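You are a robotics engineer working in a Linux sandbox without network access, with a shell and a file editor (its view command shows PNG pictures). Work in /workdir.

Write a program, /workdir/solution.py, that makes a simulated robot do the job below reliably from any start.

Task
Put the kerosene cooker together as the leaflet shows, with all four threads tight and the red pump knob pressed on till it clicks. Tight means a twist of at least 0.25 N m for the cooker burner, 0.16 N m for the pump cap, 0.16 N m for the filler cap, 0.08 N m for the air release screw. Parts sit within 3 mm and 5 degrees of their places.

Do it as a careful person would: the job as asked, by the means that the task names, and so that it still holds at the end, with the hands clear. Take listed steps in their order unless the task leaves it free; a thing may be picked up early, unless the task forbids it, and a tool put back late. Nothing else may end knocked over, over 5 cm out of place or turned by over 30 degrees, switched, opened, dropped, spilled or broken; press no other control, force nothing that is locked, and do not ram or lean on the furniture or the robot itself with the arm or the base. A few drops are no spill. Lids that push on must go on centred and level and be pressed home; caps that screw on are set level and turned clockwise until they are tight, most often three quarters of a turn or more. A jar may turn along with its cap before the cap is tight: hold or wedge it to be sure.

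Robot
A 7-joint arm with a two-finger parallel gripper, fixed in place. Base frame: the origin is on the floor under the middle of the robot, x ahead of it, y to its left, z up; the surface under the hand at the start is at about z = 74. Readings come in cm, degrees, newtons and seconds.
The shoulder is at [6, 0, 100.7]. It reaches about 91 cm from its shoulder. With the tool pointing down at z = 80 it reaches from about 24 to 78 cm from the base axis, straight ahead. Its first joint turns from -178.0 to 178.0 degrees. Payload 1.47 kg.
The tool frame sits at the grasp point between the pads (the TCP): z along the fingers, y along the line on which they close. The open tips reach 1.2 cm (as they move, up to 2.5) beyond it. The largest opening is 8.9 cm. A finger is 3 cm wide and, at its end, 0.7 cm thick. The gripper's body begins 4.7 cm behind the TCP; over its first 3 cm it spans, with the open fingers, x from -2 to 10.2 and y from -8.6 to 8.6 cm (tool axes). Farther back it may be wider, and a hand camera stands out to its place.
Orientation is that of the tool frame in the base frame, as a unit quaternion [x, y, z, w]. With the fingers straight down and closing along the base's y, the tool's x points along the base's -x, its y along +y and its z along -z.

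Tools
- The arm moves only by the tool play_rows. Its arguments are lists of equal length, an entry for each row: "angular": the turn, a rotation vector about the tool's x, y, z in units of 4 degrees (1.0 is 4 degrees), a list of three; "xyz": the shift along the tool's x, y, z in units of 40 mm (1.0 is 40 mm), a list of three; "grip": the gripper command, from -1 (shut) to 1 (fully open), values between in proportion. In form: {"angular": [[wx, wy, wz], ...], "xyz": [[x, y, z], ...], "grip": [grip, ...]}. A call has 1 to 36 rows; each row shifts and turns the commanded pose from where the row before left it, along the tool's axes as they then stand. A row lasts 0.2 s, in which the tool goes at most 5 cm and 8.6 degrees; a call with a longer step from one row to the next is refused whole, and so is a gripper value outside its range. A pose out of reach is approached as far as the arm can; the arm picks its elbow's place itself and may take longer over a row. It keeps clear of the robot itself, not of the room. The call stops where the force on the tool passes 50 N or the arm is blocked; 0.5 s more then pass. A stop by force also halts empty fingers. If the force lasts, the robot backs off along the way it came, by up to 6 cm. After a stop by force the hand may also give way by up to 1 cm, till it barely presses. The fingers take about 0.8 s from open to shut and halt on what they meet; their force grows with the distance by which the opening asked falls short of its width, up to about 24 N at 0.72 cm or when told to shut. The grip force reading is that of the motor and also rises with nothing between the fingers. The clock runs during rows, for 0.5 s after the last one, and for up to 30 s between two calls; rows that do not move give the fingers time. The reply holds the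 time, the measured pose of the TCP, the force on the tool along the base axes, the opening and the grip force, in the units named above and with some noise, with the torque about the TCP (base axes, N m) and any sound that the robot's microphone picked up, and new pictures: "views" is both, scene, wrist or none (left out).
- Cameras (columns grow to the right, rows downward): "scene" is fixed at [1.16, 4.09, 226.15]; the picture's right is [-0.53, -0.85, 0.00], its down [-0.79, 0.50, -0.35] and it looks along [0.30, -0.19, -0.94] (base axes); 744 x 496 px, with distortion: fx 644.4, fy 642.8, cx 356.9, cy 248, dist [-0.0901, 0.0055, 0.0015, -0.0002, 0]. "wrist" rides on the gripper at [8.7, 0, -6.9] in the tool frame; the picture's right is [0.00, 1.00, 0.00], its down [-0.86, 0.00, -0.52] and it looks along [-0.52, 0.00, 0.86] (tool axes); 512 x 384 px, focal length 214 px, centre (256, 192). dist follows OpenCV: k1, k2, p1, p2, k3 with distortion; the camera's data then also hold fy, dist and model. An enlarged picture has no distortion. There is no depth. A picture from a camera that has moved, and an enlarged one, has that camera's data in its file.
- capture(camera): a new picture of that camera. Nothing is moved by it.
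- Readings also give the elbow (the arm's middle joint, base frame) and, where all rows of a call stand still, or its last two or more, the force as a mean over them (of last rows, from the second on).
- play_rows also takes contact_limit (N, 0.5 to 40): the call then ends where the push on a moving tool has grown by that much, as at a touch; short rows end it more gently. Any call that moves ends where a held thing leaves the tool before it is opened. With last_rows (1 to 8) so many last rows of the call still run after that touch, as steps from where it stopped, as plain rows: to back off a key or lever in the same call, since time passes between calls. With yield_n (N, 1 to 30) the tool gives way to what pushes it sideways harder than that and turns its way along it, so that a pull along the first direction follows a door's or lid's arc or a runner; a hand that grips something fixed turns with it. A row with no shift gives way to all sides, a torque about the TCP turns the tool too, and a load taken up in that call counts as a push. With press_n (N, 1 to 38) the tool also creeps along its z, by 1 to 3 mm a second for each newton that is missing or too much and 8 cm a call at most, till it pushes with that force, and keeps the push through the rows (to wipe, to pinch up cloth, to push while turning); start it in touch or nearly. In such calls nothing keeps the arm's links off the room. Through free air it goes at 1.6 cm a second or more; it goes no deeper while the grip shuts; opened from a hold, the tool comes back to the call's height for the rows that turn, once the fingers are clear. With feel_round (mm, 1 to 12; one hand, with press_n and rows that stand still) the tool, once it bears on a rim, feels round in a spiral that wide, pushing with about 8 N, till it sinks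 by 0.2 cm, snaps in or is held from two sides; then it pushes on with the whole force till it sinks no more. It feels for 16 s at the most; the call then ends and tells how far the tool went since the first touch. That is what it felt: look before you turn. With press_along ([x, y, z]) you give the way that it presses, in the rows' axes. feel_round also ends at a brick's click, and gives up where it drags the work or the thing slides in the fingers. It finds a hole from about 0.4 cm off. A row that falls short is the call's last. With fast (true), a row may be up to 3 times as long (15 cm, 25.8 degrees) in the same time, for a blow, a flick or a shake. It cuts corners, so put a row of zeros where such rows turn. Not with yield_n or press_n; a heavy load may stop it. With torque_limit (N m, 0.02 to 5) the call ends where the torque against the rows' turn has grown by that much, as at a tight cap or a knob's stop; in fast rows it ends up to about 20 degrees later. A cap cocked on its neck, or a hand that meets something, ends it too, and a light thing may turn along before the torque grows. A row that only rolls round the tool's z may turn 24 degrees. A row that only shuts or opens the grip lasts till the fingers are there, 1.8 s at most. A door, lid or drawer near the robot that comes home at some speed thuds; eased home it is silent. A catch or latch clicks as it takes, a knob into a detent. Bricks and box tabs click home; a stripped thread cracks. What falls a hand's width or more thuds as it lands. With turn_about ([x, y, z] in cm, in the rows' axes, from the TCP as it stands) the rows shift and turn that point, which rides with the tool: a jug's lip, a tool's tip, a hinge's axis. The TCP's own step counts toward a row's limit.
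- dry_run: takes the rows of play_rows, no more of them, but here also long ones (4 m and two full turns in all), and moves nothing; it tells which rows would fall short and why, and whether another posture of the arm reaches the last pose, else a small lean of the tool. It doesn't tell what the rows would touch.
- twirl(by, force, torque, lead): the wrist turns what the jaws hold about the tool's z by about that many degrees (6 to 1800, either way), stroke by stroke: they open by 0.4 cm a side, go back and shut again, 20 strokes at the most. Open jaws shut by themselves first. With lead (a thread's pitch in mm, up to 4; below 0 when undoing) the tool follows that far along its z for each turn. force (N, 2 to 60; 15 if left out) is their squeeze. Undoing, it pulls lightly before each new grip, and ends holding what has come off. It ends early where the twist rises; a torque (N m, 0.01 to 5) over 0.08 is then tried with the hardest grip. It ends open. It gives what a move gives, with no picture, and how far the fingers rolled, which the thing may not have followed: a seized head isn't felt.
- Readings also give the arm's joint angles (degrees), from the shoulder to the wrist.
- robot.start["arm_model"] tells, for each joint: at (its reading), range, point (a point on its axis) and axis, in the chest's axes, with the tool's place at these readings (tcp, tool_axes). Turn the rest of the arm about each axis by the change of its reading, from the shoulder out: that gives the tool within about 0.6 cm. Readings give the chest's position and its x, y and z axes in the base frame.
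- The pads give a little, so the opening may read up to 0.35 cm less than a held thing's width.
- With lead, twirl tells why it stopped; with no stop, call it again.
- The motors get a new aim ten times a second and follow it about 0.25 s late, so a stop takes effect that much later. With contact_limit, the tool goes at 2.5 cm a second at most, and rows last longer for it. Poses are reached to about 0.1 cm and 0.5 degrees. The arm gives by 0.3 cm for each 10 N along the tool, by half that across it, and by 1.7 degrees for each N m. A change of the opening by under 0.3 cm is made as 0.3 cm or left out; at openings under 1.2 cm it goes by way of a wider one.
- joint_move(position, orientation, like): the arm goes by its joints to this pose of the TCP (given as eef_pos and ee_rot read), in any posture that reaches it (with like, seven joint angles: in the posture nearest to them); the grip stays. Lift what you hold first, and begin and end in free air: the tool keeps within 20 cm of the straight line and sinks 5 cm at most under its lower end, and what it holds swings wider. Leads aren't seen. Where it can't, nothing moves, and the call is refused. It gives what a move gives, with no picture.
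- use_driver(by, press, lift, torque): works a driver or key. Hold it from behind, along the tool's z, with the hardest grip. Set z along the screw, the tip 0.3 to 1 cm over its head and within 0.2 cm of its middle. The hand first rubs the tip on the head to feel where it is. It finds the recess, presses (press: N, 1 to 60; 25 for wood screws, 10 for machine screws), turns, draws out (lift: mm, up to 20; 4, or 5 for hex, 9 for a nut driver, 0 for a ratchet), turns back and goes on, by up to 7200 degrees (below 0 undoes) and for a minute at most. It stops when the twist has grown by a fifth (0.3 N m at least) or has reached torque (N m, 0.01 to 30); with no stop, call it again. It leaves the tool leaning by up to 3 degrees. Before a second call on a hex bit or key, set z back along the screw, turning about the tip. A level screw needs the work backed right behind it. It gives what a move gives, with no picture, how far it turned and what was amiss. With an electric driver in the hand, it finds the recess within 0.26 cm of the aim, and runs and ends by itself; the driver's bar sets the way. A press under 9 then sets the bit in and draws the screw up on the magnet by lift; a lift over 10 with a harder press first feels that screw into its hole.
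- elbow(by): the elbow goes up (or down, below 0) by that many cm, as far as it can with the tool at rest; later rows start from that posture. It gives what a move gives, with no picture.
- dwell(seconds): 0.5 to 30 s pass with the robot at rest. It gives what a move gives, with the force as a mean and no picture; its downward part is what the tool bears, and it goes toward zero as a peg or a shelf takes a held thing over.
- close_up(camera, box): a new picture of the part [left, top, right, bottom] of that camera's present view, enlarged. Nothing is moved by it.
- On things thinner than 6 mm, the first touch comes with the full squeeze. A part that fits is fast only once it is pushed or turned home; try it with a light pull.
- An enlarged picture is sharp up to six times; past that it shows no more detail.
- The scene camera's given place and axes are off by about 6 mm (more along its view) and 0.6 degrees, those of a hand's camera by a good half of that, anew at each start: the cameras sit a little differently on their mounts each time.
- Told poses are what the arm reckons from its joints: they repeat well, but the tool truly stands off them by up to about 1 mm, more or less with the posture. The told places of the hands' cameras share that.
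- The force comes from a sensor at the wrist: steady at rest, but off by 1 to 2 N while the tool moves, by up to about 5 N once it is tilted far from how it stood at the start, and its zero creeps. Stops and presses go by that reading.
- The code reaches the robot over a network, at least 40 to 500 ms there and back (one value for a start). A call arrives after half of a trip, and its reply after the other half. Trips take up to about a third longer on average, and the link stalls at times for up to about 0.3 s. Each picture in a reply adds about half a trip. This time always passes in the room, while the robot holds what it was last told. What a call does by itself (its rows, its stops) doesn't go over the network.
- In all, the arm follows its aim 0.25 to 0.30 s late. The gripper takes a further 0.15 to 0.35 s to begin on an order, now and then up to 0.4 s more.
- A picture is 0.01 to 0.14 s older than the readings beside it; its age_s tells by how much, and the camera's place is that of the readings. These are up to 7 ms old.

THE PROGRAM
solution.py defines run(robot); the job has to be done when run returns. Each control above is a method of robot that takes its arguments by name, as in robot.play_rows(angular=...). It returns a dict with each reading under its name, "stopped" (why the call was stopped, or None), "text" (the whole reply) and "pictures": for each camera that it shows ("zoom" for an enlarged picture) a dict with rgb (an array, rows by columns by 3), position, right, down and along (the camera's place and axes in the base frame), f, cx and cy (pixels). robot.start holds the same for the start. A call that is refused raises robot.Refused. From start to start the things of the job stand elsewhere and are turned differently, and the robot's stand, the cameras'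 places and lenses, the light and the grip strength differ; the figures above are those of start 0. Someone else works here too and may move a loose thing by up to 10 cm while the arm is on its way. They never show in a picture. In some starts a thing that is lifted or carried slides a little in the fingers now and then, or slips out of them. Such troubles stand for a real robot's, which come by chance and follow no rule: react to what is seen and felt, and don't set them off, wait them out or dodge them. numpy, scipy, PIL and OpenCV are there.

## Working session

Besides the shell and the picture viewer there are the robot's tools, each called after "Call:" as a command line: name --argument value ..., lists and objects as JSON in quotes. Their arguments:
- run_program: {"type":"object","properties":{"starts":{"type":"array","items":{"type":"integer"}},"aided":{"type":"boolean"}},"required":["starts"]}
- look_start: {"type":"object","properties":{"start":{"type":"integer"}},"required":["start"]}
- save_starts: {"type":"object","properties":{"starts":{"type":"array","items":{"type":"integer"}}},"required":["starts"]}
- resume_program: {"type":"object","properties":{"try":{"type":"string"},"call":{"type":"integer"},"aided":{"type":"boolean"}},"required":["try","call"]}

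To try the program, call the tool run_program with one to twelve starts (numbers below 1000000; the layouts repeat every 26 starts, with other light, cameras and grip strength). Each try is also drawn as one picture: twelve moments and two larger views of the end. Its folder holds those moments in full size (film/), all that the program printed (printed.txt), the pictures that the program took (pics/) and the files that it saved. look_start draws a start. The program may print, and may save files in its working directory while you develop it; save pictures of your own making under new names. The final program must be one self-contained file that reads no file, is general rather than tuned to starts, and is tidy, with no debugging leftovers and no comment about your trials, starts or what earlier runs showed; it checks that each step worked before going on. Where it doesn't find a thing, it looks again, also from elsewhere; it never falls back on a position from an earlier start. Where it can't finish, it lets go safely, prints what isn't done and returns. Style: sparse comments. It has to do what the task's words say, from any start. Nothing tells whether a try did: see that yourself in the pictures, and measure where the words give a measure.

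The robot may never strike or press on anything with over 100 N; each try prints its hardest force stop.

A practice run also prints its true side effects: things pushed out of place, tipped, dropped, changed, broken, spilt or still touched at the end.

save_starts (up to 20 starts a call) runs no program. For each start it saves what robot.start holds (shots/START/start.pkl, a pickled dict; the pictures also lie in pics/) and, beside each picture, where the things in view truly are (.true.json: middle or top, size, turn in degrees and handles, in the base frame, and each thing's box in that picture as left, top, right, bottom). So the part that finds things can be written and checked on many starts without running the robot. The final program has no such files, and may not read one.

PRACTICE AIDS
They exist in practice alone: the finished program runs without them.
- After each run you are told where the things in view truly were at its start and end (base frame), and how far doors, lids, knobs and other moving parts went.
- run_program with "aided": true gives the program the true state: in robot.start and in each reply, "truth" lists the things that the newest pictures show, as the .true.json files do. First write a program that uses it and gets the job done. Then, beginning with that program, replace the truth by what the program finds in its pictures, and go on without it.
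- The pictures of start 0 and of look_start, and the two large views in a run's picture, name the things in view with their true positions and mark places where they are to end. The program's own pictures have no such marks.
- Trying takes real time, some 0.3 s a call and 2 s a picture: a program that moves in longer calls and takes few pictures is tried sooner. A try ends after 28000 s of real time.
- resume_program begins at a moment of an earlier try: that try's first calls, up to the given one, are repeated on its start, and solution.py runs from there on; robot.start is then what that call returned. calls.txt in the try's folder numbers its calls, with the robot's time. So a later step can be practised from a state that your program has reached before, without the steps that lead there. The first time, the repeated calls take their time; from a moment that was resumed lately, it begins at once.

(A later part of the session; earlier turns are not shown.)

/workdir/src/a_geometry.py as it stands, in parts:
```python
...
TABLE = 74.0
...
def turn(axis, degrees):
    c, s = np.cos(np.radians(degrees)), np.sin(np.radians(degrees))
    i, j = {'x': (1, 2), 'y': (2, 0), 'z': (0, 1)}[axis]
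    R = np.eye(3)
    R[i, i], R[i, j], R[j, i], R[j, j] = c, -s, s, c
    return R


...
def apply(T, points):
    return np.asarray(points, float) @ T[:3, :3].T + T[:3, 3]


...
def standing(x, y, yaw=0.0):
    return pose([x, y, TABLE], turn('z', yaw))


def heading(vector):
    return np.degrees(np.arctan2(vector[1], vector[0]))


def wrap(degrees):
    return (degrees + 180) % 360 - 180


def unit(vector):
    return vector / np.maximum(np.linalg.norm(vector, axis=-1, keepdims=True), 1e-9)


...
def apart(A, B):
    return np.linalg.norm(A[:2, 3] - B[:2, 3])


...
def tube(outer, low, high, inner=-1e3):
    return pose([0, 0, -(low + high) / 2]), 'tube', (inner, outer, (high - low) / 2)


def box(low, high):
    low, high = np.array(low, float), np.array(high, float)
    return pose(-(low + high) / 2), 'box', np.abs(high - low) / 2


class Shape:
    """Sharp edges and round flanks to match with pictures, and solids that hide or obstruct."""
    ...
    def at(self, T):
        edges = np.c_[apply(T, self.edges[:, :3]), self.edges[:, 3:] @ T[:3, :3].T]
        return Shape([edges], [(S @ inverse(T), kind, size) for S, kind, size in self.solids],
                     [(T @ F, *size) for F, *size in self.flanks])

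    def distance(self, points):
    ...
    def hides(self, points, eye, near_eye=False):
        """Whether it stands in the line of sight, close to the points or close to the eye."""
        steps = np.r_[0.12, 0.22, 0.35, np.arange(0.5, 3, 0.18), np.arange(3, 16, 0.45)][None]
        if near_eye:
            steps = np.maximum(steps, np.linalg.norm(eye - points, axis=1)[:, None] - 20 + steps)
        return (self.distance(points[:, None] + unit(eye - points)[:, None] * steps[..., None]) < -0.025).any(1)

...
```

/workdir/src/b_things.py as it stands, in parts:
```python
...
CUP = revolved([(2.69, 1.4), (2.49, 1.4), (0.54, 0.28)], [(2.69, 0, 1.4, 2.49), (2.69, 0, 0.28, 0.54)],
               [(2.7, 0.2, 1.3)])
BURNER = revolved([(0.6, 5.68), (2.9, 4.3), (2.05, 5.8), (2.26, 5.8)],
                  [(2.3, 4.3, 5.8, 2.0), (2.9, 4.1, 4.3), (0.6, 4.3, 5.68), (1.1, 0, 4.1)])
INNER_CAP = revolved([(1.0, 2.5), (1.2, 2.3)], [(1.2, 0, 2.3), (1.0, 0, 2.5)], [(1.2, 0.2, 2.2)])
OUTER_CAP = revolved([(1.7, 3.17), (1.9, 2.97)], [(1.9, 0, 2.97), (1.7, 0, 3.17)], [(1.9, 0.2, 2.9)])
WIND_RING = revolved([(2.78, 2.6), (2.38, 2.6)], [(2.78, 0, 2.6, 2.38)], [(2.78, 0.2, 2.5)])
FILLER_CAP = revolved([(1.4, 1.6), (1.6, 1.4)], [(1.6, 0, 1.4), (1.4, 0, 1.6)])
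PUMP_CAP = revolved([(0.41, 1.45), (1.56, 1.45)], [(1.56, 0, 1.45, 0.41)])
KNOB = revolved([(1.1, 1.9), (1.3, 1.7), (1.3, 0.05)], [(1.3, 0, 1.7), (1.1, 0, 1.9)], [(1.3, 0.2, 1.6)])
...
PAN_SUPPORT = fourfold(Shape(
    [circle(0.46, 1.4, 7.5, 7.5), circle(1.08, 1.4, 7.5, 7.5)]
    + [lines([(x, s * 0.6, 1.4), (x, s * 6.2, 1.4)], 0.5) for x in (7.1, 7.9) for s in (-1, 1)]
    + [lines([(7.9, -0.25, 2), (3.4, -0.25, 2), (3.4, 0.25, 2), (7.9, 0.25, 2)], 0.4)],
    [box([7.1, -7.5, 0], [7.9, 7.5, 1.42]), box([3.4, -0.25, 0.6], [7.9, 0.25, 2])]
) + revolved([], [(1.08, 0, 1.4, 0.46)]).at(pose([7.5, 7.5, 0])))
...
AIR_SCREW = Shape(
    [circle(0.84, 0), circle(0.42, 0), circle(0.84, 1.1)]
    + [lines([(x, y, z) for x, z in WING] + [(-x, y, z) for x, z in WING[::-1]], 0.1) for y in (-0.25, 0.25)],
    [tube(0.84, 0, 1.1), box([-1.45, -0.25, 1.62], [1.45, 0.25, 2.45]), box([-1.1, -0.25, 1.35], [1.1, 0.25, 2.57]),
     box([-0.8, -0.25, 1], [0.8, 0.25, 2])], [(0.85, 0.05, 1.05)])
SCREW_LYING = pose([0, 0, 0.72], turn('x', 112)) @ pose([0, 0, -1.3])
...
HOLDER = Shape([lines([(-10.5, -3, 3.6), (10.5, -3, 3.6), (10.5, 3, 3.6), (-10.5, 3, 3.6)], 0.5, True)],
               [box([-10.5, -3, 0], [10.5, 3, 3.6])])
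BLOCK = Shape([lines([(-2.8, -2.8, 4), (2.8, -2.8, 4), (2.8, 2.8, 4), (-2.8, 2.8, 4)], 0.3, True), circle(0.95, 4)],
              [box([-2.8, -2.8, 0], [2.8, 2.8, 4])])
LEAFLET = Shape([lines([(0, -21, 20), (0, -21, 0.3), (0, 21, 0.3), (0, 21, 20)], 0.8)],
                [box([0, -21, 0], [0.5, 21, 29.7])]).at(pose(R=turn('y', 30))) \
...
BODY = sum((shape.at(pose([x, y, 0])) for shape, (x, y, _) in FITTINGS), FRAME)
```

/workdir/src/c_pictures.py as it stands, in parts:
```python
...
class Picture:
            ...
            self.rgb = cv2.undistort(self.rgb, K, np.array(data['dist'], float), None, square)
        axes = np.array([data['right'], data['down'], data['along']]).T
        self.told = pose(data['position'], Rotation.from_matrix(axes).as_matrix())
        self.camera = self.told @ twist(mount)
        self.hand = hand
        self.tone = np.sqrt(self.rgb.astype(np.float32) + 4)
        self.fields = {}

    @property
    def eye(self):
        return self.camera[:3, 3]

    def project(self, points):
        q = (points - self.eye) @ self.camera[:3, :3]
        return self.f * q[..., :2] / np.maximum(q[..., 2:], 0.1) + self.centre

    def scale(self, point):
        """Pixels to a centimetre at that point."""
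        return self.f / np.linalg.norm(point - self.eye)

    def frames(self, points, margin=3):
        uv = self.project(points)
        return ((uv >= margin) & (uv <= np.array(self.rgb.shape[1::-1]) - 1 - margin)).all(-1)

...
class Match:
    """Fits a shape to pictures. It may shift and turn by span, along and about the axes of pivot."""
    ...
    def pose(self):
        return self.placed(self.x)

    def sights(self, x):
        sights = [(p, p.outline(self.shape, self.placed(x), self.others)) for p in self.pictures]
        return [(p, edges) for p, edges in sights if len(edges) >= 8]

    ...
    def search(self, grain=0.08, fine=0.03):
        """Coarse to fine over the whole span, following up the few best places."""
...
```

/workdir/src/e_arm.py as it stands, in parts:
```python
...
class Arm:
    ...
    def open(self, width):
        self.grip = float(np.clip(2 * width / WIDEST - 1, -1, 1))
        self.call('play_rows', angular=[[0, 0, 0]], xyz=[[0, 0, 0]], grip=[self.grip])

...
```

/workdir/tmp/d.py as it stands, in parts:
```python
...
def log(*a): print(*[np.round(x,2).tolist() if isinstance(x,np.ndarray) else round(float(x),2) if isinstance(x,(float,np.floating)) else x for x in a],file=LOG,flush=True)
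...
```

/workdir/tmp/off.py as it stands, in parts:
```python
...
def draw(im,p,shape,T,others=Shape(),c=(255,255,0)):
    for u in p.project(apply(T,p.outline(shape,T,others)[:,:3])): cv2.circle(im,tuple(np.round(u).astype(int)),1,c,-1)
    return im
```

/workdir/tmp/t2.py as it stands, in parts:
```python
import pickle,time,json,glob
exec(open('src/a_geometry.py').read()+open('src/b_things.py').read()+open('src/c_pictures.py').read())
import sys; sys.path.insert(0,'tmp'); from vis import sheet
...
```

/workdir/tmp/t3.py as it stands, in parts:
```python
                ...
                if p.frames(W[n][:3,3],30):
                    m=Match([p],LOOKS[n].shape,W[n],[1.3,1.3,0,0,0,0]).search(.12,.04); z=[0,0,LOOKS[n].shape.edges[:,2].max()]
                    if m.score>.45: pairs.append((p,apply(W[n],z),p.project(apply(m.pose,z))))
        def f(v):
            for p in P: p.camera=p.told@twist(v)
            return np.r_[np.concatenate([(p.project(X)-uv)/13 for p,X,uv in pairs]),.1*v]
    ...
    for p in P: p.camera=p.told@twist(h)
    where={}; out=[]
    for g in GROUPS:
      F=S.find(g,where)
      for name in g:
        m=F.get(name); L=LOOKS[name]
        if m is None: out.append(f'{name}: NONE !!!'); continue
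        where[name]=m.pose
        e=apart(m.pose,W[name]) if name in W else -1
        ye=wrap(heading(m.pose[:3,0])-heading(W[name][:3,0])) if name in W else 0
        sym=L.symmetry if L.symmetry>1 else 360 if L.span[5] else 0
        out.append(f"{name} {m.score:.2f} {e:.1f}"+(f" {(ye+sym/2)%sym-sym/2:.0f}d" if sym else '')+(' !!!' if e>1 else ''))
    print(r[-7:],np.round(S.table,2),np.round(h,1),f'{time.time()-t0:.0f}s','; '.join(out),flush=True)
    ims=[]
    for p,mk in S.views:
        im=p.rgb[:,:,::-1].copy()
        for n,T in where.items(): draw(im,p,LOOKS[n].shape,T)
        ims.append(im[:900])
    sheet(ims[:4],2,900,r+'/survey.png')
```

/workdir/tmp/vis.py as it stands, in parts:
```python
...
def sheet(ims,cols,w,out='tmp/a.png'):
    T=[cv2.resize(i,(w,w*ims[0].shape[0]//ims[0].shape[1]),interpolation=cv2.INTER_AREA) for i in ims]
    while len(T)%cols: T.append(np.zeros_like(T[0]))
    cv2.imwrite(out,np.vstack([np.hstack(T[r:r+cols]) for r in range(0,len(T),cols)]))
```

View /workdir/tmp/b.png

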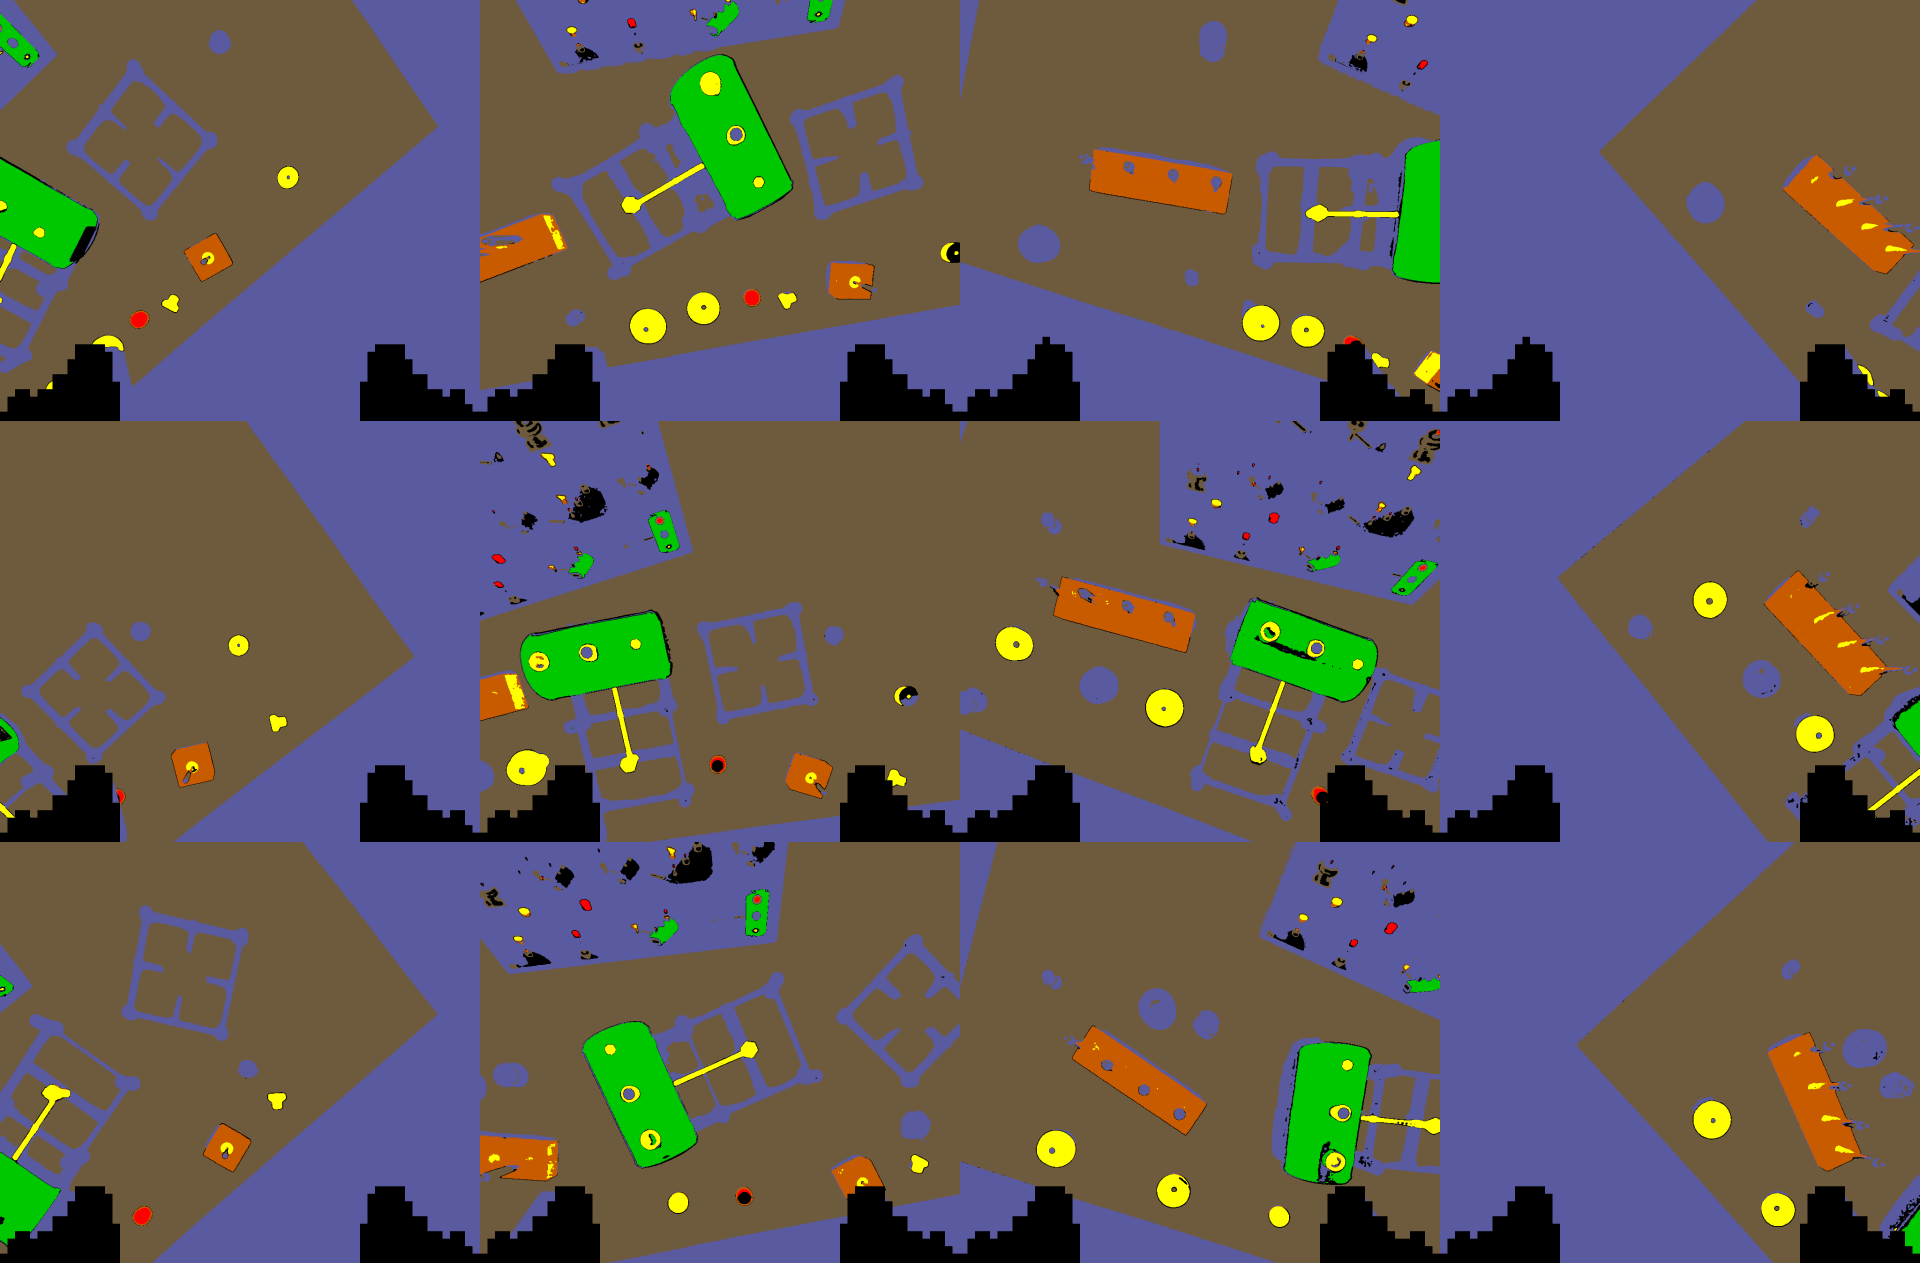

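```bash
cd /workdir && cat > src/d_survey.py <<'E'


# ---------------------------------------------------------------- finding things on the table

CELL = 0.4
CELLS = np.dstack(np.meshgrid(np.arange(-50, 115, CELL), np.arange(-110, 110, CELL), indexing='ij'))


class Looks:
    """How a thing shows from above: a patch of colour at some height, about the point centre."""

    def __init__(self, shape, colour, height, patch, size, symmetry=1, centre=(0, 0), rest=np.eye(4), spin=0):
        self.shape, self.colour, self.height, self.patch, self.size = shape, colour, height, patch, size
        self.symmetry, self.step = symmetry, min(15, 60 / size)
        self.offset = pose([-centre[0], -centre[1], 0]) @ rest
        self.span = [1 + size / 10, 1 + size / 10, 0, 0, 0, 1.5 * self.step if symmetry > 1 else spin]


def slab(x, y):
    return Shape(solids=[box([-x, -y, -1], [x, y, 1])]), np.hypot(x, y)


def disc(radius):
    return Shape(solids=[tube(radius, -1, 1)]), radius


LOOKS = {
    'body': [Looks(BODY, 'green', 6, *slab(5.2, 9.9), 360, (17.2, 0))],
    'leaflet': [Looks(LEAFLET, 'paper', 0, *slab(3, 21.5), 360, (3, 0))],
    'holder': [Looks(HOLDER, 'wood', 3.3, *slab(10.5, 3), 180)],
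    'block': [Looks(BLOCK, 'wood', 3.7, *slab(2.8, 2.8), 90)],
    'pan support': [Looks(PAN_SUPPORT, 'steel', 1, PAN_SUPPORT.at(pose([0, 0, -1])), 12, 90)],
    'knob': [Looks(KNOB, 'red', 1.5, *disc(1.3))],
    'burner': [Looks(BURNER, 'brass', 4.5, *disc(2.8))],
    'spirit cup': [Looks(CUP, 'brass', 1, *disc(2.7))],
    'pump cap': [Looks(PUMP_CAP, 'brass', 1.2, *disc(1.6))],
    'air screw': [Looks(AIR_SCREW, 'brass', 0.8, *disc(1.2), rest=SCREW_LYING, spin=180),
                  Looks(AIR_SCREW, 'brass', 1.3, *disc(1.0), spin=90)],
    'wind ring': [Looks(WIND_RING, 'steel', 1.8, *disc(2.8))],
    'outer cap': [Looks(OUTER_CAP, 'steel', 2.5, *disc(1.9))],
    'filler cap': [Looks(FILLER_CAP, 'steel', 1.2, *disc(1.6))],
    'inner cap': [Looks(INNER_CAP, 'steel', 2, *disc(1.2))],
}
ALIKE = [['body'], ['leaflet'], ['holder'], ['block'], ['pan support'], ['knob'],
         ['burner', 'spirit cup', 'pump cap', 'air screw'], ['wind ring', 'outer cap', 'filler cap', 'inner cap']]


class Survey:
    """Overview pictures, sorted by colour and laid flat on the table."""

    def __init__(self, table=None):
        self.views, self.table = [], table

    def add(self, picture):
        r, g, b = np.moveaxis(np.log(cv2.GaussianBlur(picture.rgb.astype(np.float32), (0, 0), 1.3) + 3), 2, 0)
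        tint = np.dstack([r - g, g - b, (r + g) / 2])
        if self.table is None:
            self.table = self.warmest_plain(tint[::4, ::4].reshape(-1, 3))
        red, yellow, light = np.moveaxis(tint - self.table, 2, 0)
        masks = {'bare': (np.abs(red) < 0.08) & (np.abs(yellow) < 0.08) & (light > -0.7),
                 'green': red < -0.35, 'red': (red > 0.3) & (yellow < -0.1), 'brass': (yellow > 0.3) & (red > -0.2),
                 'wood': (red > 0.13) & (red < 0.65) & (np.abs(yellow - 0.15) < 0.25),
                 'paper': (np.abs(red) < 0.2) & (yellow < -0.08) & (light > -0.45)}
        masks['steel'] = ~masks['bare'] & (np.abs(red) < 0.3) & (yellow < 0.15) & ((yellow < -0.06) | (light < -0.6))
        u, v = np.meshgrid(np.arange(8, r.shape[1], 16), np.arange(8, r.shape[0], 16))
        rays = unit(np.dstack([u - picture.centre[0], v - picture.centre[1], picture.f + 0 * u]))
        hidden = picture.hand.hides(apply(picture.camera, 20 * rays.reshape(-1, 3)), picture.eye).reshape(u.shape)
        masks['any'] = cv2.resize(np.uint8(~hidden), r.shape[::-1], interpolation=cv2.INTER_NEAREST) > 0
        self.views.append((picture, {name: np.uint8(255) * (mask & masks['any']) for name, mask in masks.items()}))

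    @staticmethod
    def warmest_plain(tints):
        warmth = tints[:, 0] + tints[:, 1]
        level = np.percentile(warmth, 91)
        for _ in range(5):
            tint = np.median(tints[np.abs(warmth - level) < 0.07], 0)
            level = tint[0] + tint[1]
        return tint

    def share(self, colour, height=0.0, points=CELLS):
        """For points at that height, the share of the views in which they have the colour."""
        points = np.dstack([points, np.full(points.shape[:2], TABLE + height)])
        count, seen = np.zeros((2, *points.shape[:2]), np.float32)
        for picture, masks in self.views:
            uv = picture.project(points).astype(np.float32)
            count += cv2.remap(masks[colour], uv, None, cv2.INTER_LINEAR)
            seen += cv2.remap(masks['any'], uv, None, cv2.INTER_LINEAR)
        return count / np.maximum(seen, 255)

    def table_top(self):
        """For each cell, how far it lies within the table's edge."""
        labels, _ = ndimage.label(ndimage.binary_opening(self.share('bare') > 0.6, iterations=3))
        top = np.zeros(labels.shape, np.uint8)
        if labels.any():
            wide = np.flatnonzero(np.bincount(labels.ravel())[1:] > 150 / CELL ** 2) + 1
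            corners = np.argwhere(np.isin(labels, wide) if len(wide) else labels)[:, ::-1]
            cv2.fillConvexPoly(top, cv2.convexHull(np.int32(corners)), 1)
        return CELL * ndimage.distance_transform_edt(top)

    def candidates(self, looks, free, count):
        """The likeliest poses of a patch of that colour and outline with bare table round it."""
        inside, around = self.share(looks.colour, looks.height), self.share('bare', looks.height)
        span = np.arange(-int(looks.size / CELL) - 6, int(looks.size / CELL) + 7) * CELL
        offsets = np.dstack([*np.meshgrid(span, span, indexing='ij'), np.zeros((len(span),) * 2)])
        found = []
        for yaw in np.arange(0, looks.symmetry, looks.step):
            gap = looks.patch.distance(offsets @ turn('z', yaw))
            core, band = np.float32(gap < 0.05), np.float32((gap > 0.7) & (gap < 2))
            fill = cv2.filter2D(inside, -1, core / core.sum())
            fit = fill * (1 + cv2.filter2D(around - inside, -1, band / band.sum())) * free
            peaks = np.argwhere((fit == cv2.dilate(fit, np.ones((9, 9)))) & (fit > 0.25))
            found += [(fit[i, j], standing(*CELLS[i, j], yaw)) for i, j in peaks]
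        best = []
        for fit, T in sorted(found, key=lambda f: -f[0]):
            if len(best) < count and all(apart(T, B) > 2.5 or T[:3, 0] @ B[:3, 0] < 0.9 for _, B in best):
                best.append((fit, T))
        return best

    def find(self, names, others):
        """Poses of the named things away from the others: the best fits first, and no two at one place."""
        coarse = np.dstack([CELLS[::2, ::2], np.full(CELLS[::2, ::2].shape[:2], TABLE + 0.5)])
        free = cv2.resize(np.float32(others.distance(coarse) > 0.6), CELLS.shape[1::-1]) * (self.table_top() > 0)
        fits = []
        for name in names:
            for looks in LOOKS[name]:
                for fit, T in self.candidates(looks, free, 4 + len(names)):
                    near = sorted([p for p, _ in self.views if p.frames(T[:3, 3])], key=lambda p: apart(p.camera, T))
                    match = Match(near[:3], looks.shape, T @ looks.offset, looks.span, T, others).search(0.14, 0.04)
                    if match.score > 0.27 and match.count > 0.4 * len(looks.shape.edges):
                        fits.append((match.score + 0.1 * fit, name, match.pose))
        found = {}
        for _, name, T in sorted(fits, key=lambda f: -f[0]):
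            if name not in found and all(apart(T, other) > 2.3 for other in found.values()):
                found[name] = T
        return found
E
python3 - <<'E'
s=open('src/c_pictures.py').read()
s=s.replace("""    def sights(self, x):""","""    @property
    def count(self):
        return sum(len(edges) for _, edges in self.sights(self.x))

    def sights(self, x):""")
open('src/c_pictures.py','w').write(s)
s=open('tmp/t3.py').read()
a=s.index("    where={}; out=[]")
s=s[:a]+'''    where={}; out=[]
    for g in ALIKE:
      F=S.find(g,sum((LOOKS[n][0].shape.at(T) for n,T in where.items()),Shape()))
      for name in g:
        T=F.get(name); L=LOOKS[name][0]
        if T is None: out.append(f'{name}: NONE !!!'); continue
        where[name]=T
        e=apart(T,W[name]) if name in W else -1
        ye=wrap(heading(T[:3,0])-heading(W[name][:3,0])) if name in W else 0
        sym=L.symmetry if L.symmetry>1 else 360 if L.span[5] else 0
        ye=(ye+sym/2)%sym-sym/2 if sym else 0
        if e>.25 or abs(ye)>2 or name=='leaflet': out.append(f"{name} {e:.1f} {ye:.0f}d {np.round(T[:2,3])} {heading(T[:3,0]):.0f}")
    print(r[-7:],f'{time.time()-t0:.0f}s','; '.join(out),flush=True)
    ims=[]
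    for p,mk in S.views:
        im=p.rgb[:,:,::-1].copy()
        for n,T in where.items(): draw(im,p,LOOKS[n][0].shape,T)
        ims.append(im[:900])
    sheet(ims[:4],2,900,r+'/survey.png')
'''
s=s.replace("LOOKS[n].shape","LOOKS[n][0].shape")
open('tmp/t3.py','w').write(s)
E
export OMP_NUM_THREADS=1; python3 tmp/t3.py runs/010_start27 runs/010_start33 runs/011_start26 runs/011_start32 > tmp/o1 & python3 tmp/t3.py runs/011_start39 runs/011_start4* runs/011_start50; wait; cat tmp/o1
```

```text
start39 83s leaflet -1.0 0d [ 62. -39.] -43
start45 76s leaflet -1.0 0d [74. -7.] -3
start47 67s leaflet -1.0 0d [79. 15.] 9
start50 62s leaflet: NONE !!!
start27 70s leaflet: NONE !!!
start33 65s leaflet: NONE !!!
start26 69s leaflet -1.0 0d [ 58. -44.] -50
start32 70s leaflet -1.0 0d [70. -8.] 11
```

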